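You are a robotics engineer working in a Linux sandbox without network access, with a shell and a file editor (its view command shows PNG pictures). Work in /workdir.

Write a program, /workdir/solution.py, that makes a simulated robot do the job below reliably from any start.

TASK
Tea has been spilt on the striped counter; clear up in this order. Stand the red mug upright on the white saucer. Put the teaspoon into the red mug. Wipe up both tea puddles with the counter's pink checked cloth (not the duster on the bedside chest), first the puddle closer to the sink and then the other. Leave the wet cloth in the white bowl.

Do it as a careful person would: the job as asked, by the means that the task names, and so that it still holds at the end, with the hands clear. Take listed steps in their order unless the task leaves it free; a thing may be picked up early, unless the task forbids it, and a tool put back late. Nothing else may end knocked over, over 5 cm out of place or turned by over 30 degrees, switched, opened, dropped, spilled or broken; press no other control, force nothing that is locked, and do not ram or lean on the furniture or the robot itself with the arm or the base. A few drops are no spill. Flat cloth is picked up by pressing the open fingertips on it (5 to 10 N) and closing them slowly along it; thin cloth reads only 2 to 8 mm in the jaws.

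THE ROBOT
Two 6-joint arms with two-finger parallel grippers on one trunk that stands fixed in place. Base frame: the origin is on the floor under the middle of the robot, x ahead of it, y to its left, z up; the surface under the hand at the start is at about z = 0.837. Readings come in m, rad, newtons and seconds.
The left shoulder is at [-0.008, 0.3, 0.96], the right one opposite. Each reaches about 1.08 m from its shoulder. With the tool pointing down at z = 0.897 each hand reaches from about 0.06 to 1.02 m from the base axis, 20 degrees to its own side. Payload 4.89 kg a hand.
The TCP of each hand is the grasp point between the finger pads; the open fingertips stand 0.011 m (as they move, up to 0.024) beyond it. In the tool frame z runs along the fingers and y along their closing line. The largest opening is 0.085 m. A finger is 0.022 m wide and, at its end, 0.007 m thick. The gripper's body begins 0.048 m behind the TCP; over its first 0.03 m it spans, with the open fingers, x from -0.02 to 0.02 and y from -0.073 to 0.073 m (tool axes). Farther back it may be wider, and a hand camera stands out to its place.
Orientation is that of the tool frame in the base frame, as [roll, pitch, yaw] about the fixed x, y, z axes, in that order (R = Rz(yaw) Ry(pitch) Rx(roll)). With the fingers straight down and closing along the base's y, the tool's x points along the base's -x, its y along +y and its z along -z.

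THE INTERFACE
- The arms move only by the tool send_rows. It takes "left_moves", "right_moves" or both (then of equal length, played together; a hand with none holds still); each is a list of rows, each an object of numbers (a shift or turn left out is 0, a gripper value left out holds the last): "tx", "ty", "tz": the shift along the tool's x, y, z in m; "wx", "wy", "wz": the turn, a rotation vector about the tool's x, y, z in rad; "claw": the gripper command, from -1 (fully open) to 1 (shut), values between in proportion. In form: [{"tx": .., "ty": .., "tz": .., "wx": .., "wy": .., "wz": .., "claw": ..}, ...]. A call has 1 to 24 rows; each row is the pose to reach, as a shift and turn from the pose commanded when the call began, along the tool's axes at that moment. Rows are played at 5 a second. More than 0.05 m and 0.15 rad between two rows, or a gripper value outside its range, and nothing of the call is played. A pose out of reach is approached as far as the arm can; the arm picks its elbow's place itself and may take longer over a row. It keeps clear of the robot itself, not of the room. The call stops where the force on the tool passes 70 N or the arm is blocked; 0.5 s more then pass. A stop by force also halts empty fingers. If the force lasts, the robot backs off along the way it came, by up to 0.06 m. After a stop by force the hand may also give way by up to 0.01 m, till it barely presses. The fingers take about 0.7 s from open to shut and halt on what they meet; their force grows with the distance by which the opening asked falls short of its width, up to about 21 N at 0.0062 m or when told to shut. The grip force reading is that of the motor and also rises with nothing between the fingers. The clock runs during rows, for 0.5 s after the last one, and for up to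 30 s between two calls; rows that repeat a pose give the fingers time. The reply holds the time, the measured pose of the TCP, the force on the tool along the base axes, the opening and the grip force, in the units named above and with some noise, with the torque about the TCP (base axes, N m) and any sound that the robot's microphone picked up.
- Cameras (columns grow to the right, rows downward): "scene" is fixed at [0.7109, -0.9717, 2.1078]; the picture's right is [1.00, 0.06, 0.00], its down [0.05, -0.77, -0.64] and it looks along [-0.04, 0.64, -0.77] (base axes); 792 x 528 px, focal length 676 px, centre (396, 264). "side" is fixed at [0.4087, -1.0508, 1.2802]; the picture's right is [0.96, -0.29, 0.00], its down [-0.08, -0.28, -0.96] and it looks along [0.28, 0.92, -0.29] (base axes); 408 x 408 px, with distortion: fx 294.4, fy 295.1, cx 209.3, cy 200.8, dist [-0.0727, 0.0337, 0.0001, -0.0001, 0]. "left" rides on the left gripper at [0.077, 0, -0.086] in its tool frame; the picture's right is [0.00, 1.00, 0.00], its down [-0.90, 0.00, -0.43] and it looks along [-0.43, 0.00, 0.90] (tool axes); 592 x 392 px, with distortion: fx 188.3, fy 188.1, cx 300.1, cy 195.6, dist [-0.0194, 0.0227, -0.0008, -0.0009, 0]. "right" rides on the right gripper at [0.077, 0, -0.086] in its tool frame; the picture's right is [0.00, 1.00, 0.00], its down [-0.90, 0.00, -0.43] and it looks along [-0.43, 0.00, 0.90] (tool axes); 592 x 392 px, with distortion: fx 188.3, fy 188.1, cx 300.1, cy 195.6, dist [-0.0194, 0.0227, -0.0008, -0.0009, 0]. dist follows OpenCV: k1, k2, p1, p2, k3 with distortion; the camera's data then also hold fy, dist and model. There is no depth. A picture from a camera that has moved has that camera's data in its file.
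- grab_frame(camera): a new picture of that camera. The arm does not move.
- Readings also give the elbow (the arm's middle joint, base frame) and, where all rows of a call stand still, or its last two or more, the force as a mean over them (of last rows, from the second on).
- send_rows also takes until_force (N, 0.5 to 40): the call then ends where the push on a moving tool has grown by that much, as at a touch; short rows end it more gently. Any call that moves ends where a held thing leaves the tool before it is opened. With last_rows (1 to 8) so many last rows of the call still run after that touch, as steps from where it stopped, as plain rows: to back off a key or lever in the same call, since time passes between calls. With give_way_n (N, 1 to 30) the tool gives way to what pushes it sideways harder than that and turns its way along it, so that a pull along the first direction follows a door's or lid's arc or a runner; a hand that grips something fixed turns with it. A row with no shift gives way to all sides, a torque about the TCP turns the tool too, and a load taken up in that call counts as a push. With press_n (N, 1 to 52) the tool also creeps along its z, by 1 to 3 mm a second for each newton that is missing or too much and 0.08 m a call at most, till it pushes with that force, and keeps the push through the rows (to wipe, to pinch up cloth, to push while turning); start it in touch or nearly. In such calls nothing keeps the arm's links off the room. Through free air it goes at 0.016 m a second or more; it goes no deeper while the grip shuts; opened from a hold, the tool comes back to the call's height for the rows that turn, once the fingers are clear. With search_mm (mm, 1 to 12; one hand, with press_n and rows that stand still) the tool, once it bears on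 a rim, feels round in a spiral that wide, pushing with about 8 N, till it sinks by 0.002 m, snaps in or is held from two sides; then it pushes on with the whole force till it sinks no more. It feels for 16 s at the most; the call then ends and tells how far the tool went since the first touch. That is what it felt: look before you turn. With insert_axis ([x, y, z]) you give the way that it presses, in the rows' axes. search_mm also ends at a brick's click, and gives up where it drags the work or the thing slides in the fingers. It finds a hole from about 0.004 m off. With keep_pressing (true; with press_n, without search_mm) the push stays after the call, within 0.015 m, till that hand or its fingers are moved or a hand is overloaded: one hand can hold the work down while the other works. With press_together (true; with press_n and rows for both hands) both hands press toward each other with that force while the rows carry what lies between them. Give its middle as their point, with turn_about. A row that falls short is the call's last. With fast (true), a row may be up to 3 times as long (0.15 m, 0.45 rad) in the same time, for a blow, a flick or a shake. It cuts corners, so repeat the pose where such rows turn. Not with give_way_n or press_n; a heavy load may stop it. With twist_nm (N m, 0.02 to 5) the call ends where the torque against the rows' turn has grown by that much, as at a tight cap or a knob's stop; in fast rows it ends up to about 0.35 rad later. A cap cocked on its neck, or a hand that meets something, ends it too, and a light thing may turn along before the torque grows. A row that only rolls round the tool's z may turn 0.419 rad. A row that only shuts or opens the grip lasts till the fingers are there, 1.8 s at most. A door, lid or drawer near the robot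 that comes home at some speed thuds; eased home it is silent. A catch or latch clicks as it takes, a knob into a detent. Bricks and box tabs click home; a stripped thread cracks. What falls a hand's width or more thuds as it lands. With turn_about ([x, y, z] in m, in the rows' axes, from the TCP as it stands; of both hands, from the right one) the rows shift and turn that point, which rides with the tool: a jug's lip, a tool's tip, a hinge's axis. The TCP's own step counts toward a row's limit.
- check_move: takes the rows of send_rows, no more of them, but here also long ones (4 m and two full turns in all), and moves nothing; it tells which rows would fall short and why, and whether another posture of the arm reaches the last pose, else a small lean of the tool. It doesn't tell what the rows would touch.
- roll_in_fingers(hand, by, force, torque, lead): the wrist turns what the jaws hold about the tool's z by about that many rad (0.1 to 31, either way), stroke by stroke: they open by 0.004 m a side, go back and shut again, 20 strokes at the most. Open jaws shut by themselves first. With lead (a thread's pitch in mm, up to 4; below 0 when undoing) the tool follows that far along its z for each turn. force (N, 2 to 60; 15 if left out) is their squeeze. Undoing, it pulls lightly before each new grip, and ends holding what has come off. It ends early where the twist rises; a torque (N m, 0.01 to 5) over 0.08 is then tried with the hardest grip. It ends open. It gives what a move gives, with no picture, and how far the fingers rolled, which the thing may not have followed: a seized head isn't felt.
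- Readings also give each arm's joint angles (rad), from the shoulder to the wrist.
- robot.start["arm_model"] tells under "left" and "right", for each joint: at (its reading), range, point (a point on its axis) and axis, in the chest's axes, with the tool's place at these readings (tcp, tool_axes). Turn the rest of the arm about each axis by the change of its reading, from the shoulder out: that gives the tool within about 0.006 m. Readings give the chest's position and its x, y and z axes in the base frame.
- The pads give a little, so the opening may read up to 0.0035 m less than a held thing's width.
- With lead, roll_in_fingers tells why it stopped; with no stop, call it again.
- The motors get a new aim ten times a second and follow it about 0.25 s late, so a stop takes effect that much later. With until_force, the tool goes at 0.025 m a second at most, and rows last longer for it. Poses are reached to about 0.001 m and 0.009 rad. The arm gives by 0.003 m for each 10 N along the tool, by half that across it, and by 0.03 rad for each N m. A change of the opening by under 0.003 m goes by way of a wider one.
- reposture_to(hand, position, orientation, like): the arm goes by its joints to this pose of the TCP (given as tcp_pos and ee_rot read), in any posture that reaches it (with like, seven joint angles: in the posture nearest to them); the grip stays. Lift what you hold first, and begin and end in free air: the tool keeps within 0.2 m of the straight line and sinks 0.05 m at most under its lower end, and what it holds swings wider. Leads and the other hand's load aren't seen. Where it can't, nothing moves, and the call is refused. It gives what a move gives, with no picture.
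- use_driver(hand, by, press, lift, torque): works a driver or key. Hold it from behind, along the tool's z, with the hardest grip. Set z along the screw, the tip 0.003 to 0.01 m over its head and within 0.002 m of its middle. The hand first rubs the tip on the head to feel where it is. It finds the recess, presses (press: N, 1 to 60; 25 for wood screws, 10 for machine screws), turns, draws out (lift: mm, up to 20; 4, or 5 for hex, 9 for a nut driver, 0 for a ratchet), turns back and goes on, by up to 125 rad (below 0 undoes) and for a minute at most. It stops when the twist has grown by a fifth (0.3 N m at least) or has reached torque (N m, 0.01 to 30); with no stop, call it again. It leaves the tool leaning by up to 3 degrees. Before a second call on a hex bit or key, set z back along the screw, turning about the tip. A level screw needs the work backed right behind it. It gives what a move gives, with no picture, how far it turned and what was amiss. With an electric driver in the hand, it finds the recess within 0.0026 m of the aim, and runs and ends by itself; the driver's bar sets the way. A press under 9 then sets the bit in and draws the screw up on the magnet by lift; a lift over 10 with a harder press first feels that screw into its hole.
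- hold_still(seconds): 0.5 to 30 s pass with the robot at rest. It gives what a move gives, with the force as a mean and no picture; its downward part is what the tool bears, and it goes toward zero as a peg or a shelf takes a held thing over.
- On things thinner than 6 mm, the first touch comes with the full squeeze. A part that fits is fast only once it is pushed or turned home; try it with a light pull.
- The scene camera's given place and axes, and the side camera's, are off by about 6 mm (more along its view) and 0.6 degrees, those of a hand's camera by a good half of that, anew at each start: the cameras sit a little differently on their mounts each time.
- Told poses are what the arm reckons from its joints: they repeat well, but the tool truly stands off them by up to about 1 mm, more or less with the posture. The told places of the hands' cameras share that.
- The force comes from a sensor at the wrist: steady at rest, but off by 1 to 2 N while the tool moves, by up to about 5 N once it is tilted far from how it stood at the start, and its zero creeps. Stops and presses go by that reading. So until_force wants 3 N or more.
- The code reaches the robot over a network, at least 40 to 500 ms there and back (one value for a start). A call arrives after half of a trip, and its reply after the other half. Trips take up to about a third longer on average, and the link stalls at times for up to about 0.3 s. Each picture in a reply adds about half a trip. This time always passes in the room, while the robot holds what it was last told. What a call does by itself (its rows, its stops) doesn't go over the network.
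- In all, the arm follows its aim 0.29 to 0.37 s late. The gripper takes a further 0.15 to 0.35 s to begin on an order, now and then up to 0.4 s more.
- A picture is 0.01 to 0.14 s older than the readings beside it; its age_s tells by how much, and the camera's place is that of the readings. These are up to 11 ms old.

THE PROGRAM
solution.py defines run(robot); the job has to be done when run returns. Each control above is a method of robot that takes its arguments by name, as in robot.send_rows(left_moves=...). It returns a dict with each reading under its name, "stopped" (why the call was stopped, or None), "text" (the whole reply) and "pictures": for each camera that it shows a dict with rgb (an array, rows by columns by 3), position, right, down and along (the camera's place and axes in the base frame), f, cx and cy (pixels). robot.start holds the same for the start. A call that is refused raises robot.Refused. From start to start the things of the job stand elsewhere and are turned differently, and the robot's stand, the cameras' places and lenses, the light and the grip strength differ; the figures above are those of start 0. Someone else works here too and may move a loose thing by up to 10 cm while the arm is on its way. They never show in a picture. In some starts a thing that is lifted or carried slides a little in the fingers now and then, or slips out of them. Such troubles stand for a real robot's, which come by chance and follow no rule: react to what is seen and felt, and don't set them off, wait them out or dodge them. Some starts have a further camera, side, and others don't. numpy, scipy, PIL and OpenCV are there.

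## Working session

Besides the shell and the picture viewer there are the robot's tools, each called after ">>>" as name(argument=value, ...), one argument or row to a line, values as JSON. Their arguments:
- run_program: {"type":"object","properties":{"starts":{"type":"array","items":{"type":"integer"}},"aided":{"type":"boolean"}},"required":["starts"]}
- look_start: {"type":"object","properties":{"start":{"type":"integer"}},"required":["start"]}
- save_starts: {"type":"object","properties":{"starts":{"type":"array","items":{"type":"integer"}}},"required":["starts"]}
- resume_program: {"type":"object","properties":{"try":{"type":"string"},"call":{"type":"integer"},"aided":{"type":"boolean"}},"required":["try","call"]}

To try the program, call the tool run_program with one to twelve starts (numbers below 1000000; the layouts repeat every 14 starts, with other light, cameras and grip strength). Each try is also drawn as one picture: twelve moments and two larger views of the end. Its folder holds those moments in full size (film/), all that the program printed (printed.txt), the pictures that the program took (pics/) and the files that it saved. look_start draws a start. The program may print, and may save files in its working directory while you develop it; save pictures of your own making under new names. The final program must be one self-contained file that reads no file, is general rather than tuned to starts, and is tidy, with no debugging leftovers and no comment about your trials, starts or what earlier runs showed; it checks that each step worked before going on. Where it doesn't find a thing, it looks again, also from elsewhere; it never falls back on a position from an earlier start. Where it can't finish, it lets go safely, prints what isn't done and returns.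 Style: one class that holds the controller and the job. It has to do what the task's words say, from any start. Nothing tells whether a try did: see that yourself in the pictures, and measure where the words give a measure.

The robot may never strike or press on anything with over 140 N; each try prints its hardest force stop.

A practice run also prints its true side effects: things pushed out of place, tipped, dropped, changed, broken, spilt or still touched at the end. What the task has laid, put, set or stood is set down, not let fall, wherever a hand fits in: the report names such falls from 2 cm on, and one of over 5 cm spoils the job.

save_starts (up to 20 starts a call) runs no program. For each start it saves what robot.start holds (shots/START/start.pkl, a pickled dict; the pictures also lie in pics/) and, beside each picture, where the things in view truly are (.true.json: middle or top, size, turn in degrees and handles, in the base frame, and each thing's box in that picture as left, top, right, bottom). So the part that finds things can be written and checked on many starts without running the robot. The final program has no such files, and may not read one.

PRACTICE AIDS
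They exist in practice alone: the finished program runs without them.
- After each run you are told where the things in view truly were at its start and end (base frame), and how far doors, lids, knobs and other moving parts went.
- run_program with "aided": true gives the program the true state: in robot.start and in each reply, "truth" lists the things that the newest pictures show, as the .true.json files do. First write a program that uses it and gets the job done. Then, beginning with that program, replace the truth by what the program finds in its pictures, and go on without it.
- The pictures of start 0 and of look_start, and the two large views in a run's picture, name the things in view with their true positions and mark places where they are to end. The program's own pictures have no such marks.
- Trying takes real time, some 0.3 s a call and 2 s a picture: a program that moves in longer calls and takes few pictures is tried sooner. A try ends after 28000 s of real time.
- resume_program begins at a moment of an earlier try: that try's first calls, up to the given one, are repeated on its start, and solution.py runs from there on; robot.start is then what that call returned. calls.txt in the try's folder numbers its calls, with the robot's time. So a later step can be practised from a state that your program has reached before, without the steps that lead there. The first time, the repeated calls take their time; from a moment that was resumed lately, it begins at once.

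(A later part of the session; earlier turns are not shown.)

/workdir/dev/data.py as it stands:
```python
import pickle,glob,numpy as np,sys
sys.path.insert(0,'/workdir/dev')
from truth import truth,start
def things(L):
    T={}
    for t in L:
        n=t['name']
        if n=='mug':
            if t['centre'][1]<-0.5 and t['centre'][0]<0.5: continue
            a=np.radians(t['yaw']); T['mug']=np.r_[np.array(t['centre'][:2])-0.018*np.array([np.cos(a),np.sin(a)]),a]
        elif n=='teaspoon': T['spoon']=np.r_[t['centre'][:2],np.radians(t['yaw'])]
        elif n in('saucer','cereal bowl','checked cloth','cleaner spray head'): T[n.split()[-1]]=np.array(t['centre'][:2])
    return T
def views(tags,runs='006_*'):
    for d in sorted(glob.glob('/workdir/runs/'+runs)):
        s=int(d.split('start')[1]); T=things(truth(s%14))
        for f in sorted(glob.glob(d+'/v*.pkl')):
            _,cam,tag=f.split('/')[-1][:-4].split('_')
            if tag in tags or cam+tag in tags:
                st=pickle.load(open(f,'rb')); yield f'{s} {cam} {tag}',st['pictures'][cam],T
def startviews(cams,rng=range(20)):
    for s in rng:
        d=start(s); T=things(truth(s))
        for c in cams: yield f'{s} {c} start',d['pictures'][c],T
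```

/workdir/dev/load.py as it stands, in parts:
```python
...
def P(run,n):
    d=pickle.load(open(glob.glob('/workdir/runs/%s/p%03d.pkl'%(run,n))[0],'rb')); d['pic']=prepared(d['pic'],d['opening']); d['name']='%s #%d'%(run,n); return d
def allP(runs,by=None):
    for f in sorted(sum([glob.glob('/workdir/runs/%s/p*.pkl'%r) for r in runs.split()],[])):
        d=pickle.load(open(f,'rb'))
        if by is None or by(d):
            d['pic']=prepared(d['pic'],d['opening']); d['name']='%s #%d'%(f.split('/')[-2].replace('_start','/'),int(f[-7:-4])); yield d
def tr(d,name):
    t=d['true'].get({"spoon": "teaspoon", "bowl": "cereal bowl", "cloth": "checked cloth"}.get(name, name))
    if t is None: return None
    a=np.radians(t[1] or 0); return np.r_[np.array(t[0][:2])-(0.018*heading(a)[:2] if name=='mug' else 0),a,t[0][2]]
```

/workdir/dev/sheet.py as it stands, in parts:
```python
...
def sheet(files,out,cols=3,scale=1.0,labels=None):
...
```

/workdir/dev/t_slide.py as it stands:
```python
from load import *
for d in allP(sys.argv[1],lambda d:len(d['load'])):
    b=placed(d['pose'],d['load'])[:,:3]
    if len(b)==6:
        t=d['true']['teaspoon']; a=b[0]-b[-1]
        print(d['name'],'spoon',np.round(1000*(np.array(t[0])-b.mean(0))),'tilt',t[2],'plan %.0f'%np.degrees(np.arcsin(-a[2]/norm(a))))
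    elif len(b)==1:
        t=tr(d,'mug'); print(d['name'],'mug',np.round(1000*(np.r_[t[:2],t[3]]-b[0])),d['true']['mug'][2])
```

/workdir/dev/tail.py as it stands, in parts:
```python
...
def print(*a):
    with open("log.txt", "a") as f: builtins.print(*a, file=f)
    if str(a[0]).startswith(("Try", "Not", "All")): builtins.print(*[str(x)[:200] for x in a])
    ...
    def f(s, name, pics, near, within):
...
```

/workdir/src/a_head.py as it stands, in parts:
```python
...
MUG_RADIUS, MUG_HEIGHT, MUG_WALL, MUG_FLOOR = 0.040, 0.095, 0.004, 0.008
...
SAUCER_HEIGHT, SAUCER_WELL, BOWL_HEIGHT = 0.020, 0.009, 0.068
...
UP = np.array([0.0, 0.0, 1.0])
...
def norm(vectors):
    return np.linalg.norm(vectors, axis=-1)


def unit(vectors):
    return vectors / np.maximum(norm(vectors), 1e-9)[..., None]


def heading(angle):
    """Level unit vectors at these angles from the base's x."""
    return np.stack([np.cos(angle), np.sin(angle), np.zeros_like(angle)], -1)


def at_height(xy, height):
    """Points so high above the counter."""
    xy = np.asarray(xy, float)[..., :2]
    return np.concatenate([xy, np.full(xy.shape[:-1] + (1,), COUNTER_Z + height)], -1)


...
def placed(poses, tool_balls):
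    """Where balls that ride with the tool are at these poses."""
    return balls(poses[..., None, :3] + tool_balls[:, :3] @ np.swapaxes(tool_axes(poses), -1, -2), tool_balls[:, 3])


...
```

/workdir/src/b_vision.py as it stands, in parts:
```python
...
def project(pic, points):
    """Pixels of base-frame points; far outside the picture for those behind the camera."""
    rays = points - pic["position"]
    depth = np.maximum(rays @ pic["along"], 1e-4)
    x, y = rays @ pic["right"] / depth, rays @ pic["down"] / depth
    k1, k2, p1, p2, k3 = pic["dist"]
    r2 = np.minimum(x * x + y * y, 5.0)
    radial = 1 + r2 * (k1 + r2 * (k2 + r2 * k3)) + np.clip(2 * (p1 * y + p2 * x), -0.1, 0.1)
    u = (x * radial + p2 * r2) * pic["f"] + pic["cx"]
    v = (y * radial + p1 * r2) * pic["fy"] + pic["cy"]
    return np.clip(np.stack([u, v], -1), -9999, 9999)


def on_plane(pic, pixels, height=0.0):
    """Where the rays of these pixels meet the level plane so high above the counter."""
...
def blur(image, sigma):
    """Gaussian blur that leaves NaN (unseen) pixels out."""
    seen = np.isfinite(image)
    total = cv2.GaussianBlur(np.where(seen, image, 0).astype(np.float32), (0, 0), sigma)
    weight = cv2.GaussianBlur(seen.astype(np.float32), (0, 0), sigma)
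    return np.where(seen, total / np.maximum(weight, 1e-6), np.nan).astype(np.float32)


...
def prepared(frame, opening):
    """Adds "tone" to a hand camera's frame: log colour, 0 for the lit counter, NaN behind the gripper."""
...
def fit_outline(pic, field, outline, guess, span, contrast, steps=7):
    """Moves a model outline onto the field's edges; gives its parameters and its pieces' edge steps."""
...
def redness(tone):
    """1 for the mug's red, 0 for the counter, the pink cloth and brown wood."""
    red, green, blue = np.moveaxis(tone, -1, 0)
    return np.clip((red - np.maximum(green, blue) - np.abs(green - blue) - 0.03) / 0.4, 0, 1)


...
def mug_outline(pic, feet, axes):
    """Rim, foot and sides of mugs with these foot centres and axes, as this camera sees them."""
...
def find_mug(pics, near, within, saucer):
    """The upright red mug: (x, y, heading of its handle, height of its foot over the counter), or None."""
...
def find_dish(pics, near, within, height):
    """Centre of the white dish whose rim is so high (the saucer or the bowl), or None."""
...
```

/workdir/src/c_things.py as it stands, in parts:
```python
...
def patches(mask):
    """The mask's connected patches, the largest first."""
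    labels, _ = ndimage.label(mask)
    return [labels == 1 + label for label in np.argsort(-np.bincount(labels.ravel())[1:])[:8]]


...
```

```bash
cd /workdir/dev; python3 t_slide.py '020*' | awk '{printf "%s | ", $0} NR%3==0{print ""}'; grep -n "look\|IOU" ../runs/020_start15/log.txt | grep -v "<" | tr '\n' ' ' | cut -c1-1500
```

```text
020/103 #32 mug [-1. -2.  1.] 0 | 020/103 #35 mug [-0. -3. -0.] 1 | 020/103 #37 mug [-0. -3. -0.] 1 | 
020/103 #39 mug [-1. -2. -0.] 2 | 020/103 #41 mug [ 1. -3. -0.] 2 | 020/103 #43 mug [ 0. -3. -1.] 2 | 
020/103 #45 mug [-0. -2. -1.] 2 | 020/103 #47 mug [-0. -2. -0.] 1 | 020/103 #49 mug [-0. -3. -1.] 1 | 
020/103 #51 mug [-1. -3. -1.] 2 | 020/103 #53 mug [-0. -3. -1.] 2 | 020/111 #32 mug [0. 2. 1.] 1 | 
020/111 #35 mug [ 1.  3. -1.] 2 | 020/111 #37 mug [ 1.  3. -0.] 1 | 020/111 #39 mug [ 1.  2. -1.] 2 | 
020/111 #41 mug [ 1.  2. -1.] 2 | 020/111 #43 mug [ 1.  2. -1.] 1 | 020/111 #45 mug [ 1.  3. -1.] 2 | 
020/112 #32 mug [-1. -2.  1.] 0 | 020/112 #35 mug [ -2.  -9. -29.] 9 | 020/112 #46 mug [-2. -1.  1.] 0 | 
020/112 #49 mug [-1. -2. -0.] 0 | 020/112 #51 mug [-2. -1. -0.] 0 | 020/112 #53 mug [-1. -1. -0.] 0 | 
020/112 #55 mug [-2. -2.  0.] 0 | 020/112 #57 mug [-2. -1. -0.] 0 | 020/112 #59 mug [-2. -1.  1.] 0 | 
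020/112 #61 mug [-2. -1. -0.] 0 | 020/112 #63 mug [-2. -1.  0.] 0 | 020/112 #65 mug [-2. -2. -0.] 0 | 
020/112 #67 mug [-2. -2. -0.] 0 | 020/112 #69 mug [-2. -2. -0.] 0 | 020/112 #71 mug [-0. -3. -1.] 3 | 
020/112 #82 mug [ 5. -4.  3.] 10 | 020/112 #85 mug [ 6. -3.  3.] 10 | 020/112 #87 mug [ 6. -3.  4.] 10 | 
020/112 #88 mug [ 7. -3.  4.] 10 | 020/15 #32 mug [ 1. -1.  1.] 1 | 020/15 #35 mug [ 0. -2. -0.] 1 | 
020/15 #37 mug [ 1. -2. -0.] 2 | 020/15 #39 mug [ 0. -2. -0.] 2 | 020/15 #41 mug [ 0. -2.  0.] 2 | 
020/15 #43 mug [ 0. -2. -1.] 2 | 020/15 #45 mug [ 1. -2. -0.] 2 | 020/15 #47 mug [ 0. -1. -0.] 2 | 
020/15 #49 mug [ 0. -2. -0.] 2 | 020/15 #51 mug [-0. -2. -0.] 2 | 020/15 #53 mug [ 1. -2. -1.] 2 | 
020/15 #55 mug [ 1. -1.  0.] 2 | 020/15 #66 mug [ 1. -2.  1.] 0 | 020/15 #69 mug [ 1. -2. -0.] 2 | 
020/15 #71 mug [ 0. -2. -0.] 2 | 020/15 #73 mug [ 1. -2. -1.] 1 | 020/15 #75 mug [ 0. -3. -0.] 2 | 
020/16 #32 mug [-2. -0.  1.] 0 | 020/16 #35 mug [-3. -0. -1.] 2 | 020/16 #37 mug [-2.  0. -1.] 1 | 
020/16 #39 mug [-3. -0. -1.] 2 | 020/16 #41 mug [-3.  0. -1.] 2 | 020/16 #43 mug [-2.  0. -1.] 2 | 
020/16 #45 mug [-3.  0. -1.] 2 | 020/16 #47 mug [-3.  0. -1.] 2 | 020/16 #49 mug [-3.  1. -1.] 2 | 
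020/16 #51 mug [-3.  1. -1.] 2 | 020/16 #53 mug [-2.  0. -2.] 2 | 020/16 #55 mug [-3.  0. -1.] 2 | 
020/16 #56 mug [-3.  0. -1.] 2 | 020/26 #32 mug [-1.  1.  1.] 0 | 020/26 #35 mug [-1.  2. -1.] 1 | 
020/26 #37 mug [-1.  1.  0.] 1 | 020/26 #39 mug [-0.  2. -1.] 1 | 020/26 #41 mug [-1.  1. -1.] 1 | 
020/26 #43 mug [-1.  2. -0.] 1 | 020/26 #45 mug [-1.  1. -1.] 2 | 020/26 #56 mug [-1.  2.  1.] 0 | 
020/26 #59 mug [-2.  3. -1.] 1 | 020/26 #61 mug [-1.  3. -1.] 2 | 020/26 #72 mug [-2.  3.  2.] 7 | 
020/26 #75 mug [-2.  3.  1.] 7 | 020/26 #77 mug [-3.  3.  1.] 7 | 020/26 #79 mug [-3.  3.  2.] 7 | 
020/26 #81 mug [-2.  3.  1.] 7 | 020/26 #82 mug [-2.  3.  1.] 7 | 020/4 #34 mug [-1. -3.  1.] 0 | 
020/4 #37 mug [-1. -3. -0.] 0 | 020/4 #39 mug [-1. -4. -0.] 1 | 020/4 #41 mug [-0. -4. -0.] 1 | 
020/4 #43 mug [ 1. -3. -0.] 3 | 020/4 #45 mug [ 2. -3. -1.] 3 | 020/4 #47 mug [ 2. -4. -1.] 3 | 
020/4 #49 mug [ 2. -3. -0.] 3 | 020/4 #51 mug [ 2. -4. -1.] 3 | 020/4 #53 mug [ 3. -3. -1.] 5 | 
020/4 #55 mug [ 3. -3. -1.] 5 | 020/4 #57 mug [ 5. -3. -1.] 7 | 020/4 #68 mug [-0. -2.  1.] 0 | 
020/4 #71 mug [ 1. -3. -1.] 2 | 020/4 #73 mug [ 1. -3. -1.] 2 | 020/4 #75 mug [ 0. -2. -1.] 2 | 
020/4 #77 mug [ 1. -3. -1.] 2 | 3:#3 look left 10:#5 look left 12:#7 look left 14:#9 look left 16:#11 look left 19:#14 look right 21:#16 look right 23:#18 look right 25:#20 look right 27:#22 look right 37:#24 look right 40:#26 look right 43:#28 look right 48:#32 look right 52:#35 look right 54:   IOU 0.932 56:#37 look right 58:   IOU 0.912 60:#39 look right 62:   IOU 0.929 64:#41 look right 66:   IOU 0.923 68:#43 look right 70:   IOU 0.916 72:#45 look right 74:   IOU 0.900 76:#47 look right 78:   IOU 0.903 80:#49 look right 82:   IOU 0.908 84:#51 look right 86:   IOU 0.883 88:#53 look right 90:   IOU 0.890 92:#55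 look right 94:   IOU 0.721 100:#60 look right 104:#62 look right 109:#66 look right 113:#69 look right 115:   IOU 0.827 117:#71 look right 119:   IOU 0.779 121:#73 look right 123:   IOU 0.734 125:#75 look right 127:   IOU 0.697 133:#80 look right 137:#82 look right 140:#84 look right 143:#86 look right 148:#89 look left 150:#91 look left 152:#93 look left 154:#95 look left 156:#97 look left 159:#100 look right 161:#102 look right 163:#104 look right 165:#106 look right 167:#108 look right 170:#110 look right 173:#112 look right 176:#114 look right 179:#116 look right 182:#118 look right 187:#121 look left 189:#123 look left 191:#125 look left 193:#127 look left 195:#129 look left 198:#132 look right 200:#134 look right 202:#136 look right 204:#138 look right 206:#140 look right 209:#142 look right 212:#144 look right 215:#146 look right 218:#148 look right 221:#150 look right 224:#152 look right 22
```

```bash
cd /workdir/dev; cat > t_m.py <<'E'
from load import *
L=[a.split(':') for a in sys.argv[1:]]
L=[(r,int(n)) for r,ns in L for n in ns.split(',')]
ims=[]
for r,n in L:
    d=P(r,n); im=np.asarray(d['pic']['rgb'],np.uint8).copy()
    m=(blur(redness(d['pic']['tone']),1.0)>0.85).astype(np.uint8)
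    cs,_=cv2.findContours(m,cv2.RETR_LIST,cv2.CHAIN_APPROX_NONE); cv2.drawContours(im,cs,-1,(0,255,0),1)
    ims.append(im)
sheet(ims,'/tmp/q.png',3,0.9,['%s %d'%x for x in L])
E
python3 t_m.py 020_start15:32,53,55,66,69,75 020_start112:32,35,71 020_start26:32,45,61
```

```text
(no output)
```

View /tmp/q.png

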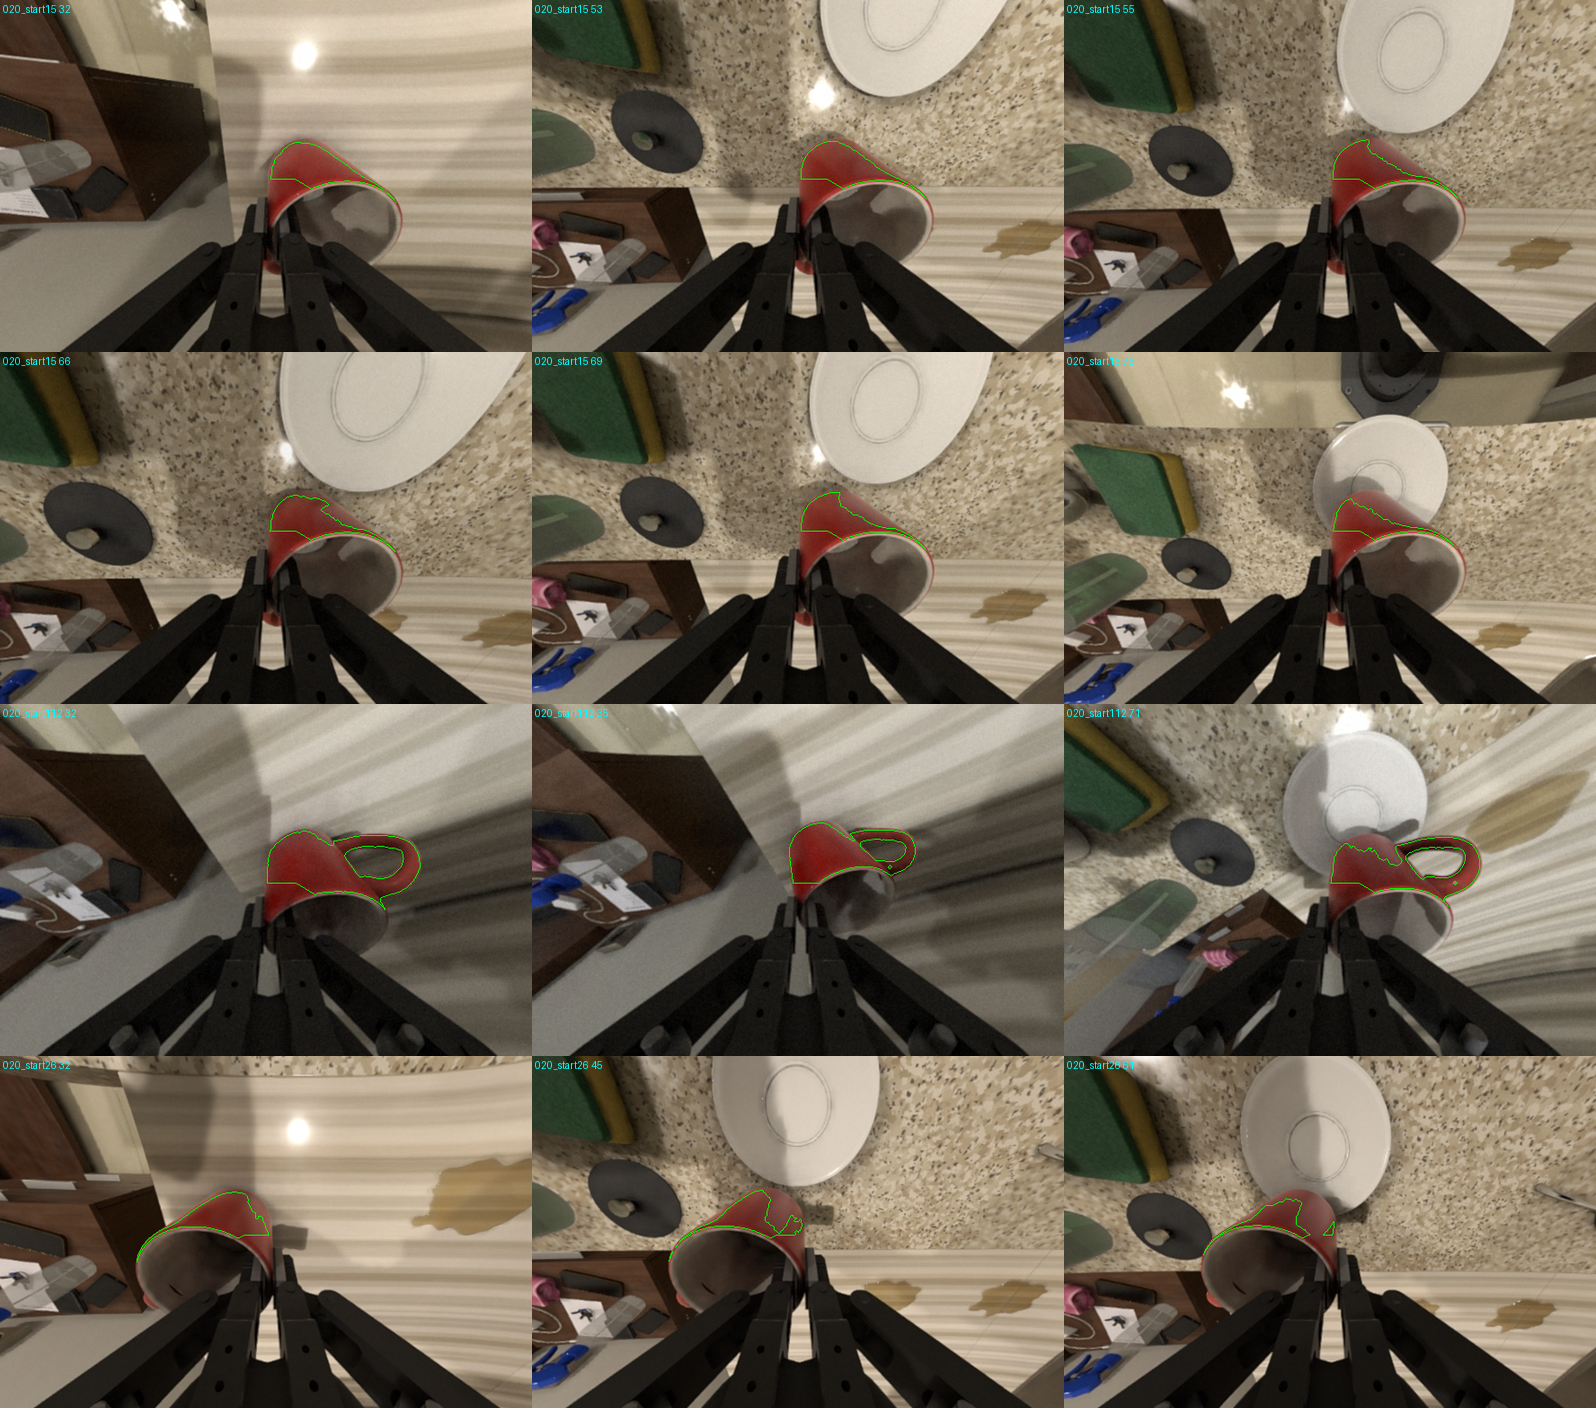

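```bash
cd /workdir/dev; cat > t_iou2.py <<'E'
from load import *
def red(d): return np.nan_to_num(blur(redness(d['pic']['tone']),1.0))
ref=None
for d in allP(sys.argv[1],lambda d:len(d['load'])==1):
    if d['by'][0]=='mug_onto_saucer': ref=d; print(); print(d['name'],end=': '); continue
    if ref is None or ref['name'].split()[0]!=d['name'].split()[0]: continue
    a,b=red(ref),red(d); u=((a>0.85)|(b>0.85)).sum()
    t=tr(d,'mug'); c=placed(d['pose'],d['load'])[0,:3]
    print('%.2f/%.2f(%d,%d)'%((np.abs(a-b)>0.7).sum()/u,(np.abs(a-b)>0.85).sum()/u,1000*(t[3]-c[2]),d['true']['mug'][2]),end=' ')
E
python3 t_iou2.py '019* 020*'
```

```text
020/103 #32: 0.00/0.00(0,1) 0.00/0.00(0,1) 0.00/0.00(0,2) 0.00/0.00(0,2) 0.00/0.00(0,2) 0.00/0.00(0,2) 0.00/0.00(0,1) 0.00/0.00(0,1) 0.01/0.00(0,2) 0.02/0.00(0,2) 
020/111 #32: 0.00/0.00(0,2) 0.00/0.00(0,1) 0.00/0.00(0,2) 0.00/0.00(-1,2) 0.00/0.00(0,1) 0.00/0.00(-1,2) 
020/112 #32: 0.60/0.50(-28,9) 
020/112 #46: 0.00/0.00(0,0) 0.00/0.00(0,0) 0.00/0.00(0,0) 0.00/0.00(0,0) 0.00/0.00(0,0) 0.00/0.00(0,0) 0.00/0.00(0,0) 0.00/0.00(0,0) 0.00/0.00(0,0) 0.00/0.00(0,0) 0.00/0.00(0,0) 0.11/0.06(0,3) 
020/112 #82: 0.00/0.00(2,10) 0.00/0.00(3,10) 0.00/0.00(3,10) 
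020/15 #32: 0.00/0.00(0,1) 0.00/0.00(0,2) 0.00/0.00(0,2) 0.00/0.00(0,2) 0.00/0.00(0,2) 0.00/0.00(0,2) 0.00/0.00(0,2) 0.00/0.00(0,2) 0.00/0.00(0,2) 0.00/0.00(0,2) 0.00/0.00(0,2) 
020/15 #66: 0.00/0.00(0,2) 0.01/0.00(0,2) 0.03/0.01(0,1) 0.05/0.02(0,2) 
020/16 #32: 0.00/0.00(0,2) 0.00/0.00(0,1) 0.00/0.00(-1,2) 0.00/0.00(0,2) 0.00/0.00(-1,2) 0.00/0.00(0,2) 0.00/0.00(-1,2) 0.00/0.00(0,2) 0.00/0.00(0,2) 0.00/0.00(-1,2) 0.01/0.00(-1,2) 0.01/0.00(-1,2) 
020/26 #32: 0.00/0.00(0,1) 0.00/0.00(0,1) 0.00/0.00(0,1) 0.00/0.00(0,1) 0.00/0.00(0,1) 0.00/0.00(0,2) 
020/26 #56: 0.01/0.00(0,1) 0.02/0.00(0,2) 
020/26 #72: 0.00/0.00(1,7) 0.00/0.00(1,7) 0.01/0.00(2,7) 0.01/0.00(1,7) 0.01/0.00(1,7) 
020/4 #34: 0.00/0.00(0,0) 0.00/0.00(0,1) 0.00/0.00(0,1) 0.05/0.02(0,3) 0.05/0.02(0,3) 0.05/0.02(0,3) 0.06/0.02(0,3) 0.06/0.03(-1,3) 0.13/0.08(0,5) 0.14/0.08(-1,5) 0.21/0.14(0,7) 
020/4 #68: 0.00/0.00(-1,2) 0.00/0.00(-1,2) 0.00/0.00(-1,2) 0.01/0.00(-1,2) 
```

```bash
cd /workdir/dev; cat > t_tilt.py <<'E'
from load import *
last=None
for d in allP(sys.argv[1],lambda d:len(d['load'])==0 and 'mug' in d['true'] and 'saucer' in d['true'] and d['by'][0]!='survey'):
    m,s=tr(d,'mug'),tr(d,'saucer')
    r=norm(m[:2]-s[:2])
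    if r<0.12:
        f=find_mug([d['pic']],m[:2],0.14,s[:2])
        print(d['name'],d['by'][:2],'r %.3f z %.3f tilt'%(r,m[3]),d['true']['mug'][2],'found',None if f is None else (np.round(1000*(f[:2]-m[:2])),round(1000*norm(f[:2]-s[:2]))))
E
python3 t_tilt.py '020*' | head -70; grep -il saucer -r ../shots/0/*.json ../shots/0/pics/*.json 2>/dev/null | head -2
```

```text
020/103 #58 ['view', 'locate'] r 0.026 z 0.899 tilt 10 found (array([-11.,  -1.]), 15)
020/103 #60 ['view', 'mug_is_on'] r 0.026 z 0.899 tilt 10 found (array([-10.,  -0.]), 16)
020/103 #62 ['find_under', 'take_mug'] r 0.026 z 0.899 tilt 10 found None
020/103 #64 ['find_under', 'take_mug'] r 0.026 z 0.899 tilt 10 found None
020/103 #66 ['find_under', 'take_mug'] r 0.026 z 0.899 tilt 10 found None
020/103 #90 ['view', 'locate'] r 0.026 z 0.899 tilt 10 found (array([-11.,  -1.]), 15)
020/103 #92 ['view', 'mug_is_on'] r 0.026 z 0.899 tilt 10 found (array([-10.,   0.]), 17)
020/103 #94 ['find_under', 'take_mug'] r 0.026 z 0.899 tilt 10 found None
020/103 #96 ['find_under', 'take_mug'] r 0.026 z 0.899 tilt 10 found None
020/103 #98 ['find_under', 'take_mug'] r 0.026 z 0.899 tilt 10 found None
020/103 #122 ['view', 'locate'] r 0.026 z 0.899 tilt 10 found (array([-11.,  -1.]), 15)
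020/103 #124 ['view', 'mug_is_on'] r 0.026 z 0.899 tilt 10 found (array([-10.,   0.]), 16)
020/103 #126 ['find_under', 'take_mug'] r 0.026 z 0.899 tilt 10 found None
020/103 #128 ['find_under', 'take_mug'] r 0.026 z 0.899 tilt 10 found None
020/103 #130 ['find_under', 'take_mug'] r 0.026 z 0.899 tilt 10 found None
020/103 #154 ['view', 'locate'] r 0.026 z 0.899 tilt 10 found (array([-9.,  0.]), 17)
020/103 #156 ['find_under', 'take_mug'] r 0.026 z 0.899 tilt 10 found None
020/103 #158 ['find_under', 'take_mug'] r 0.026 z 0.899 tilt 10 found None
020/103 #160 ['find_under', 'take_mug'] r 0.026 z 0.899 tilt 10 found None
020/103 #184 ['view', 'locate'] r 0.026 z 0.899 tilt 10 found (array([-11.,  -1.]), 15)
020/103 #186 ['view', 'mug_is_on'] r 0.026 z 0.899 tilt 10 found (array([-10.,   0.]), 16)
020/103 #188 ['find_under', 'take_mug'] r 0.026 z 0.899 tilt 10 found None
020/103 #190 ['find_under', 'take_mug'] r 0.026 z 0.899 tilt 10 found None
020/103 #192 ['find_under', 'take_mug'] r 0.026 z 0.899 tilt 10 found None
020/103 #216 ['view', 'locate'] r 0.026 z 0.899 tilt 10 found (array([-11.,  -1.]), 15)
020/103 #218 ['view', 'mug_is_on'] r 0.026 z 0.899 tilt 10 found (array([-9.,  0.]), 17)
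020/103 #220 ['find_under', 'take_mug'] r 0.026 z 0.899 tilt 10 found None
020/103 #222 ['find_under', 'take_mug'] r 0.026 z 0.899 tilt 10 found None
020/103 #224 ['find_under', 'take_mug'] r 0.026 z 0.899 tilt 10 found None
020/103 #248 ['view', 'locate'] r 0.026 z 0.899 tilt 10 found (array([-11.,  -1.]), 15)
020/103 #250 ['view', 'mug_is_on'] r 0.026 z 0.899 tilt 10 found (array([-10.,   0.]), 16)
020/103 #252 ['find_under', 'take_mug'] r 0.026 z 0.899 tilt 10 found None
020/103 #254 ['find_under', 'take_mug'] r 0.026 z 0.899 tilt 10 found None
020/103 #256 ['find_under', 'take_mug'] r 0.026 z 0.899 tilt 10 found None
020/111 #50 ['view', 'locate'] r 0.025 z 0.894 tilt 10 found None
020/111 #52 ['view', 'locate'] r 0.025 z 0.894 tilt 10 found (array([-8., -3.]), 17)
020/111 #54 ['find_under', 'take_mug'] r 0.025 z 0.894 tilt 10 found None
020/111 #56 ['find_under', 'take_mug'] r 0.025 z 0.894 tilt 10 found None
020/111 #58 ['find_under', 'take_mug'] r 0.025 z 0.894 tilt 10 found None
020/111 #82 ['view', 'locate'] r 0.025 z 0.894 tilt 10 found (array([11., -1.]), 36)
020/111 #84 ['find_under', 'take_mug'] r 0.025 z 0.894 tilt 10 found None
020/111 #86 ['find_under', 'take_mug'] r 0.025 z 0.894 tilt 10 found None
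020/111 #88 ['find_under', 'take_mug'] r 0.025 z 0.894 tilt 10 found (array([-5., -2.]), 19)
020/111 #90 ['find_under', 'take_mug'] r 0.025 z 0.894 tilt 10 found None
020/111 #92 ['find_under', 'take_mug'] r 0.025 z 0.894 tilt 10 found None
020/111 #94 ['find_under', 'take_mug'] r 0.025 z 0.894 tilt 10 found None
020/111 #118 ['view', 'locate'] r 0.025 z 0.894 tilt 10 found (array([-9., -1.]), 15)
020/111 #120 ['view', 'mug_is_on'] r 0.025 z 0.894 tilt 10 found (array([-9., -1.]), 15)
020/111 #122 ['view', 'mug_is_on'] r 0.025 z 0.894 tilt 10 found (array([-10.,  -1.]), 15)
020/112 #76 ['view', 'locate'] r 0.030 z 0.895 tilt 12 found (array([-12.,   4.]), 17)
020/112 #78 ['find_under', 'take_mug'] r 0.030 z 0.895 tilt 12 found (array([-10.,   3.]), 19)
020/112 #94 ['view', 'mug_is_on'] r 0.007 z 0.891 tilt 0 found (array([1., 0.]), 8)
020/112 #96 ['view', 'mug_is_on'] r 0.007 z 0.891 tilt 0 found (array([1., 0.]), 8)
020/15 #80 ['view', 'locate'] r 0.021 z 0.898 tilt 9 found (array([ 10., -10.]), 35)
020/15 #82 ['find_under', 'take_mug'] r 0.021 z 0.898 tilt 9 found None
020/15 #84 ['find_under', 'take_mug'] r 0.021 z 0.898 tilt 9 found None
020/15 #86 ['find_under', 'take_mug'] r 0.021 z 0.898 tilt 9 found None
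020/15 #110 ['view', 'locate'] r 0.021 z 0.898 tilt 9 found (array([3., 1.]), 24)
020/15 #112 ['view', 'locate'] r 0.021 z 0.898 tilt 9 found (array([ 4., -1.]), 25)
020/15 #114 ['find_under', 'take_mug'] r 0.021 z 0.898 tilt 9 found None
020/15 #116 ['find_under', 'take_mug'] r 0.021 z 0.898 tilt 9 found None
020/15 #118 ['find_under', 'take_mug'] r 0.021 z 0.898 tilt 9 found None
020/15 #142 ['view', 'locate'] r 0.021 z 0.898 tilt 9 found None
020/15 #144 ['view', 'locate'] r 0.021 z 0.898 tilt 9 found (array([5., 0.]), 26)
020/15 #146 ['view', 'locate'] r 0.021 z 0.898 tilt 9 found (array([ 8., -3.]), 30)
020/15 #148 ['find_under', 'take_mug'] r 0.021 z 0.898 tilt 9 found None
020/15 #150 ['find_under', 'take_mug'] r 0.021 z 0.898 tilt 9 found None
020/15 #152 ['find_under', 'take_mug'] r 0.021 z 0.898 tilt 9 found None
020/15 #176 ['view', 'locate'] r 0.021 z 0.898 tilt 9 found (array([ 9., -5.]), 31)
020/15 #178 ['find_under', 'take_mug'] r 0.021 z 0.898 tilt 9 found None
../shots/0/pics/000_left.true.json
../shots/0/pics/000_right.true.json
```

```bash
cd /workdir/dev; cat > t_tilt2.py <<'E'
from load import *
from multiprocessing import Pool
def fits(pic,near,within=0.14):
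    red=redness(pic['tone'])
    for patch in patches(ndimage.binary_closing(blur(red, 1.0) > 0.85, iterations=3))[:1]:
        place = np.median(on_plane(pic, np.argwhere(patch)[:, ::-1], MUG_HEIGHT / 2), axis=0)
        place += 0.03 * unit(place - pic["position"][:2])
        out=[]
        for h,ax in [(SAUCER_WELL,UP)]+[(SAUCER_WELL+0.004,unit(UP+0.18*heading(a))) for a in np.arange(8)*np.pi/4]:
            p,steps=fit_outline(pic,red,lambda ps: mug_outline(pic,at_height(ps,h)+MUG_HEIGHT*(UP-ax),ax[None]),place,(0.055,0.055),0.4,steps=27)
            out.append((np.nansum(steps/(steps+0.4)),np.sum(steps>0.15),p))
        return out
def job(f):
    d=pickle.load(open(f,'rb'))
    if not(len(d['load'])==0 and 'mug' in d['true'] and 'saucer' in d['true'] and (d['by'][1] in('mug_is_on','take_mug') or d['by'][:2]==['view','locate'] and '020' in f)): return
    m,s=tr(d,'mug'),tr(d,'saucer'); r=norm(m[:2]-s[:2])
    if r>0.08: return
    pic=prepared(d['pic'],d['opening']); t0=time.time(); o=fits(pic,m[:2])
    if not o: return f+' none'
    tilt=d['true']['mug'][2] or 0
    rim=m[:2]+unit(s[:2]-m[:2])*0.0475*np.sin(np.radians(tilt))
    b=max(o[1:],key=lambda x:x[0])
    return '%s %s %s tilt %d  up %.1f/%d err %.0f  lean %.1f/%d err %.0f  ratio %.2f  %.1fs'%(f.split('/')[-2].replace('_start','/'),f[-7:-4],d['by'][1],tilt,o[0][0],o[0][1],1000*norm(o[0][2]-rim),b[0],b[1],1000*norm(b[2]-rim),b[0]/o[0][0],time.time()-t0)
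F=sorted(sum([glob.glob('/workdir/runs/%s/p*.pkl'%r) for r in sys.argv[1].split()],[]))
F=[f for f in F if not('020_' in f and int(f[-7:-4])>125)]
with Pool(os.cpu_count()) as p:
    for r in p.map(job,F):
        if r: print(r)
E
nproc; python3 t_tilt2.py '013* 014* 015* 020*'
```

```text
2
013/1 040 mug_is_on tilt 0  up 8.7/16 err 1  lean 10.6/17 err 1  ratio 1.22  0.8s
013/1 074 mug_is_on tilt 0  up 8.1/14 err 1  lean 10.8/17 err 1  ratio 1.33  0.8s
013/13 048 mug_is_on tilt 0  up 8.2/16 err 2  lean 9.3/16 err 0  ratio 1.13  0.8s
013/13 068 mug_is_on tilt 0  up 8.1/16 err 2  lean 9.0/14 err 1  ratio 1.11  0.8s
013/2 044 mug_is_on tilt 0  up 9.3/16 err 1  lean 10.3/18 err 1  ratio 1.10  0.8s
013/2 063 mug_is_on tilt 0  up 9.1/15 err 1  lean 10.1/19 err 1  ratio 1.11  0.8s
013/20 040 mug_is_on tilt 0  up 9.6/18 err 1  lean 10.8/18 err 1  ratio 1.13  0.8s
013/20 059 mug_is_on tilt 0  up 9.2/16 err 0  lean 10.7/17 err 1  ratio 1.16  0.8s
013/21 040 mug_is_on tilt 0  up 8.6/13 err 1  lean 10.5/17 err 1  ratio 1.23  0.8s
013/21 059 mug_is_on tilt 0  up 8.8/16 err 1  lean 10.5/17 err 1  ratio 1.19  0.8s
013/22 040 mug_is_on tilt 0  up 10.7/20 err 2  lean 11.5/17 err 2  ratio 1.07  0.8s
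013/22 059 mug_is_on tilt 0  up 10.7/19 err 2  lean 11.4/18 err 2  ratio 1.06  0.8s
013/23 046 mug_is_on tilt 0  up 8.5/14 err 3  lean 9.3/15 err 3  ratio 1.09  0.8s
013/23 065 mug_is_on tilt 0  up 8.2/14 err 3  lean 8.5/13 err 4  ratio 1.03  0.8s
013/25 040 mug_is_on tilt 0  up 8.4/12 err 1  lean 10.8/20 err 1  ratio 1.28  0.8s
013/25 059 mug_is_on tilt 0  up 8.5/13 err 3  lean 10.8/20 err 1  ratio 1.27  0.8s
013/26 044 mug_is_on tilt 0  up 9.1/15 err 2  lean 10.1/17 err 3  ratio 1.10  0.8s
013/26 063 mug_is_on tilt 0  up 8.9/14 err 3  lean 10.0/16 err 3  ratio 1.13  0.9s
013/4 040 mug_is_on tilt 4  up 10.1/17 err 3  lean 10.1/17 err 2  ratio 1.00  0.8s
013/4 059 mug_is_on tilt 4  up 9.9/17 err 3  lean 10.2/18 err 2  ratio 1.03  0.8s
014/28 055 mug_is_on tilt 0  up 10.4/19 err 0  lean 9.7/16 err 0  ratio 0.93  0.8s
014/28 057 mug_is_on tilt 0  up 10.3/17 err 0  lean 9.7/16 err 0  ratio 0.94  0.8s
014/34 040 mug_is_on tilt 0  up 8.2/14 err 3  lean 10.3/17 err 0  ratio 1.25  0.8s
014/34 123 mug_is_on tilt 0  up 8.1/14 err 2  lean 10.3/17 err 1  ratio 1.27  0.8s
014/35 040 mug_is_on tilt 0  up 7.9/14 err 4  lean 9.9/16 err 1  ratio 1.27  0.8s
014/35 130 mug_is_on tilt 0  up 8.4/18 err 1  lean 9.8/15 err 1  ratio 1.17  0.8s
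014/36 042 mug_is_on tilt 0  up 9.8/16 err 4  lean 11.1/20 err 2  ratio 1.14  0.8s
014/36 044 mug_is_on tilt 0  up 9.1/14 err 4  lean 11.1/17 err 2  ratio 1.22  0.8s
014/38 045 take_mug tilt 4  up 6.6/12 err 1  lean 9.9/16 err 1  ratio 1.52  0.8s
014/38 047 take_mug tilt 4  up 5.5/9 err 2  lean 9.0/14 err 1  ratio 1.63  0.8s
014/38 049 take_mug tilt 4  up 6.3/10 err 1  lean 10.6/17 err 1  ratio 1.69  0.8s
014/38 051 take_mug tilt 4  up 1.7/3 err 70  lean 3.7/6 err 24  ratio 2.19  0.8s
014/38 081 mug_is_on tilt 4  up 7.1/13 err 9  lean 10.3/17 err 2  ratio 1.45  0.8s
015/33 041 mug_is_on tilt 8  up 10.2/17 err 6  lean 8.3/13 err 13  ratio 0.82  0.8s
015/33 043 take_mug tilt 8  up 8.7/14 err 15  lean 8.3/17 err 14  ratio 0.94  0.8s
015/33 055 mug_is_on tilt 0  up 9.9/17 err 1  lean 11.0/18 err 1  ratio 1.11  0.8s
015/33 057 mug_is_on tilt 0  up 10.3/17 err 1  lean 11.1/18 err 1  ratio 1.08  0.8s
015/38 041 mug_is_on tilt 6  up 7.3/11 err 2  lean 10.5/18 err 2  ratio 1.44  0.8s
015/38 043 mug_is_on tilt 6  up 7.2/11 err 2  lean 10.4/17 err 2  ratio 1.45  0.8s
020/103 058 locate tilt 10  up 6.7/11 err 3  lean 8.4/13 err 1  ratio 1.24  0.8s
020/103 060 mug_is_on tilt 10  up 7.1/12 err 3  lean 10.2/18 err 1  ratio 1.44  0.8s
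020/103 062 take_mug tilt 10  up 5.3/10 err 1  lean 6.1/11 err 2  ratio 1.15  0.8s
/workdir/runs/020_start103/p064.pkl none
020/103 066 take_mug tilt 10  up 1.9/5 err 28  lean 3.6/7 err 8  ratio 1.86  0.8s
020/103 090 locate tilt 10  up 7.3/13 err 3  lean 9.7/18 err 1  ratio 1.34  0.8s
020/103 092 mug_is_on tilt 10  up 7.4/12 err 2  lean 10.2/18 err 1  ratio 1.37  0.8s
020/103 094 take_mug tilt 10  up 5.2/11 err 1  lean 6.5/13 err 3  ratio 1.24  0.8s
/workdir/runs/020_start103/p096.pkl none
/workdir/runs/020_start103/p098.pkl none
020/103 122 locate tilt 10  up 7.2/13 err 3  lean 9.8/18 err 1  ratio 1.36  0.8s
020/103 124 mug_is_on tilt 10  up 7.6/12 err 2  lean 10.2/17 err 1  ratio 1.34  0.8s
020/111 050 locate tilt 10  up 7.0/9 err 1  lean 9.2/15 err 1  ratio 1.32  0.8s
020/111 052 locate tilt 10  up 7.0/12 err 3  lean 9.0/16 err 1  ratio 1.28  0.8s
020/111 054 take_mug tilt 10  up 4.4/7 err 1  lean 8.2/15 err 1  ratio 1.85  0.8s
020/111 056 take_mug tilt 10  up 3.8/7 err 33  lean 4.9/10 err 2  ratio 1.29  0.8s
020/111 058 take_mug tilt 10  up 3.8/8 err 34  lean 5.0/9 err 35  ratio 1.34  0.8s
020/111 082 locate tilt 10  up 6.1/11 err 19  lean 10.0/18 err 1  ratio 1.65  0.8s
020/111 084 take_mug tilt 10  up 3.1/6 err 67  lean 5.3/8 err 31  ratio 1.71  0.8s
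020/111 086 take_mug tilt 10  up 5.5/8 err 28  lean 8.1/13 err 1  ratio 1.49  0.8s
020/111 088 take_mug tilt 10  up 5.5/9 err 1  lean 6.7/11 err 1  ratio 1.21  0.8s
020/111 090 take_mug tilt 10  up 5.5/8 err 32  lean 5.4/8 err 30  ratio 0.99  0.8s
020/111 092 take_mug tilt 10  up 5.0/8 err 1  lean 5.9/9 err 1  ratio 1.17  0.8s
020/111 094 take_mug tilt 10  up 4.0/6 err 30  lean 4.4/8 err 24  ratio 1.11  0.8s
020/111 118 locate tilt 10  up 7.2/11 err 2  lean 10.2/17 err 1  ratio 1.41  0.8s
020/111 120 mug_is_on tilt 10  up 7.4/10 err 2  lean 11.1/20 err 1  ratio 1.50  0.8s
020/111 122 mug_is_on tilt 10  up 7.5/11 err 2  lean 11.1/20 err 1  ratio 1.49  0.8s
020/112 076 locate tilt 12  up 7.7/13 err 3  lean 9.3/15 err 2  ratio 1.21  0.8s
020/112 078 take_mug tilt 12  up 4.6/8 err 30  lean 5.5/10 err 12  ratio 1.19  0.8s
020/112 094 mug_is_on tilt 0  up 9.2/16 err 1  lean 9.1/16 err 1  ratio 0.99  0.8s
020/112 096 mug_is_on tilt 0  up 9.2/16 err 1  lean 9.2/17 err 0  ratio 1.01  0.7s
020/15 080 locate tilt 9  up 5.8/10 err 21  lean 9.9/16 err 1  ratio 1.73  0.8s
/workdir/runs/020_start15/p082.pkl none
/workdir/runs/020_start15/p084.pkl none
/workdir/runs/020_start15/p086.pkl none
020/15 110 locate tilt 9  up 6.1/10 err 10  lean 10.0/17 err 1  ratio 1.62  0.8s
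020/15 112 locate tilt 9  up 7.2/11 err 11  lean 9.9/17 err 2  ratio 1.38  0.8s
/workdir/runs/020_start15/p114.pkl none
/workdir/runs/020_start15/p116.pkl none
/workdir/runs/020_start15/p118.pkl none
020/16 062 mug_is_on tilt 0  up 7.9/15 err 4  lean 8.9/16 err 3  ratio 1.13  0.8s
020/16 064 mug_is_on tilt 0  up 7.9/13 err 4  lean 9.0/16 err 3  ratio 1.14  0.8s
020/26 066 locate tilt 7  up 9.9/16 err 7  lean 8.9/15 err 12  ratio 0.90  0.8s
020/26 068 take_mug tilt 7  up 9.9/17 err 9  lean 7.5/13 err 10  ratio 0.76  0.8s
020/26 088 mug_is_on tilt 0  up 8.3/12 err 3  lean 10.0/17 err 3  ratio 1.21  0.8s
020/26 090 mug_is_on tilt 0  up 8.5/14 err 3  lean 10.3/18 err 3  ratio 1.21  0.7s
020/4 082 locate tilt 10  up 8.1/13 err 2  lean 11.6/18 err 1  ratio 1.44  0.8s
020/4 084 mug_is_on tilt 10  up 7.4/12 err 2  lean 11.8/19 err 1  ratio 1.58  0.7s
020/4 086 mug_is_on tilt 10  up 7.6/12 err 4  lean 11.8/19 err 1  ratio 1.55  0.8s
```

```bash
cd /workdir/dev; cat > t_on.py <<'E'
from load import *
from multiprocessing import Pool
def job(f):
    d=pickle.load(open(f,'rb'))
    if d['by'][1]!='mug_is_on': return
    pic=prepared(d['pic'],d['opening']); s0=d['seen']['saucer']
    s=find_dish([pic],s0,0.12,SAUCER_HEIGHT); ok=s is not None
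    if not ok: s=s0
    m=find_mug([pic],s,0.05,s)
    t=''
    if 'mug' in d['true']: t='true %.0f tilt %s'%(1000*norm(tr(d,'mug')[:2]-tr(d,'saucer')[:2]),d['true']['mug'][2])
    return '%s %s %s %s %s'%(f.split('/')[-2].replace('_start','/'),f[-7:-4],'' if ok else 'NOSAUCER',None if m is None else '%.0f'%(1000*norm(m[:2]-s)),t)
F=sorted(sum([glob.glob('/workdir/runs/%s/p*.pkl'%r) for r in sys.argv[1].split()],[]))
F=[f for f in F if not('020_' in f and int(f[-7:-4])>125)]
with Pool(2) as p: print(' | '.join(r for r in p.map(job,F) if r))
E
python3 t_on.py '013* 014* 015* 016* 020*'; python3 t_m.py 020_start103:60,62,64 020_start15:80,82,84 020_start26:66,68 020_start4:84 015_start38:41 015_start33:41 013_start25:40
```

```text
013/1 040  1 true 2 tilt 0 | 013/1 074  1 true 2 tilt 0 | 013/13 048  6 true 6 tilt 0 | 013/13 068  6 true 6 tilt 0 | 013/2 044  4 true 4 tilt 0 | 013/2 063  8 true 8 tilt 0 | 013/20 040  4 true 5 tilt 0 | 013/20 059  4 true 5 tilt 0 | 013/21 040  3 true 3 tilt 0 | 013/21 059  3 true 3 tilt 0 | 013/22 040  1 true 2 tilt 0 | 013/22 059  1 true 2 tilt 0 | 013/23 046  5 true 4 tilt 0 | 013/23 065  8 true 6 tilt 0 | 013/25 040  5 true 3 tilt 0 | 013/25 059  2 true 3 tilt 0 | 013/26 044  6 true 5 tilt 0 | 013/26 063  9 true 8 tilt 0 | 013/4 040  5 true 9 tilt 4 | 013/4 059  5 true 9 tilt 4 | 014/28 055  4 true 6 tilt 0 | 014/28 057  4 true 6 tilt 0 | 014/34 040  5 true 4 tilt 0 | 014/34 123  4 true 4 tilt 0 | 014/35 040  1 true 4 tilt 0 | 014/35 130  4 true 5 tilt 0 | 014/36 042  5 true 2 tilt 0 | 014/36 044  4 true 2 tilt 0 | 014/38 081  14 true 10 tilt 4 | 015/33 041 NOSAUCER 72 true 64 tilt 8 | 015/33 055  6 true 5 tilt 0 | 015/33 057  6 true 5 tilt 0 | 015/38 041  7 true 15 tilt 6 | 015/38 043  7 true 15 tilt 6 | 016/100 044  3  | 016/100 108  3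  | 016/101 042  6  | 016/101 092  6  | 016/102 040  2  | 016/102 093  2  | 016/103 070  1  | 016/103 123  1  | 016/104 040  1  | 016/104 091  1  | 016/105 040  2  | 016/105 157  2  | 016/106 040  1  | 016/106 093  2  | 016/107 040  4  | 016/107 093  4  | 016/108 040  6  | 016/108 089  5  | 016/109 051  0  | 016/109 104  0  | 016/110 040  5  | 016/110 091  5  | 016/111 070  3  | 016/111 120  3  | 020/103 060  14 true 26 tilt 10 | 020/103 092  15 true 26 tilt 10 | 020/103 124  15 true 26 tilt 10 | 020/111 120  13 true 25 tilt 10 | 020/111 122  13 true 25 tilt 10 | 020/112 094  7 true 7 tilt 0 | 020/112 096  7 true 7 tilt 0 | 020/16 062  5 true 4 tilt 0 | 020/16 064  5 true 4 tilt 0 | 020/26 088  10 true 7 tilt 0 | 020/26 090  10 true 7 tilt 0 | 020/4 084  13 true 25 tilt 10 | 020/4 086  12 true 25 tilt 10
```

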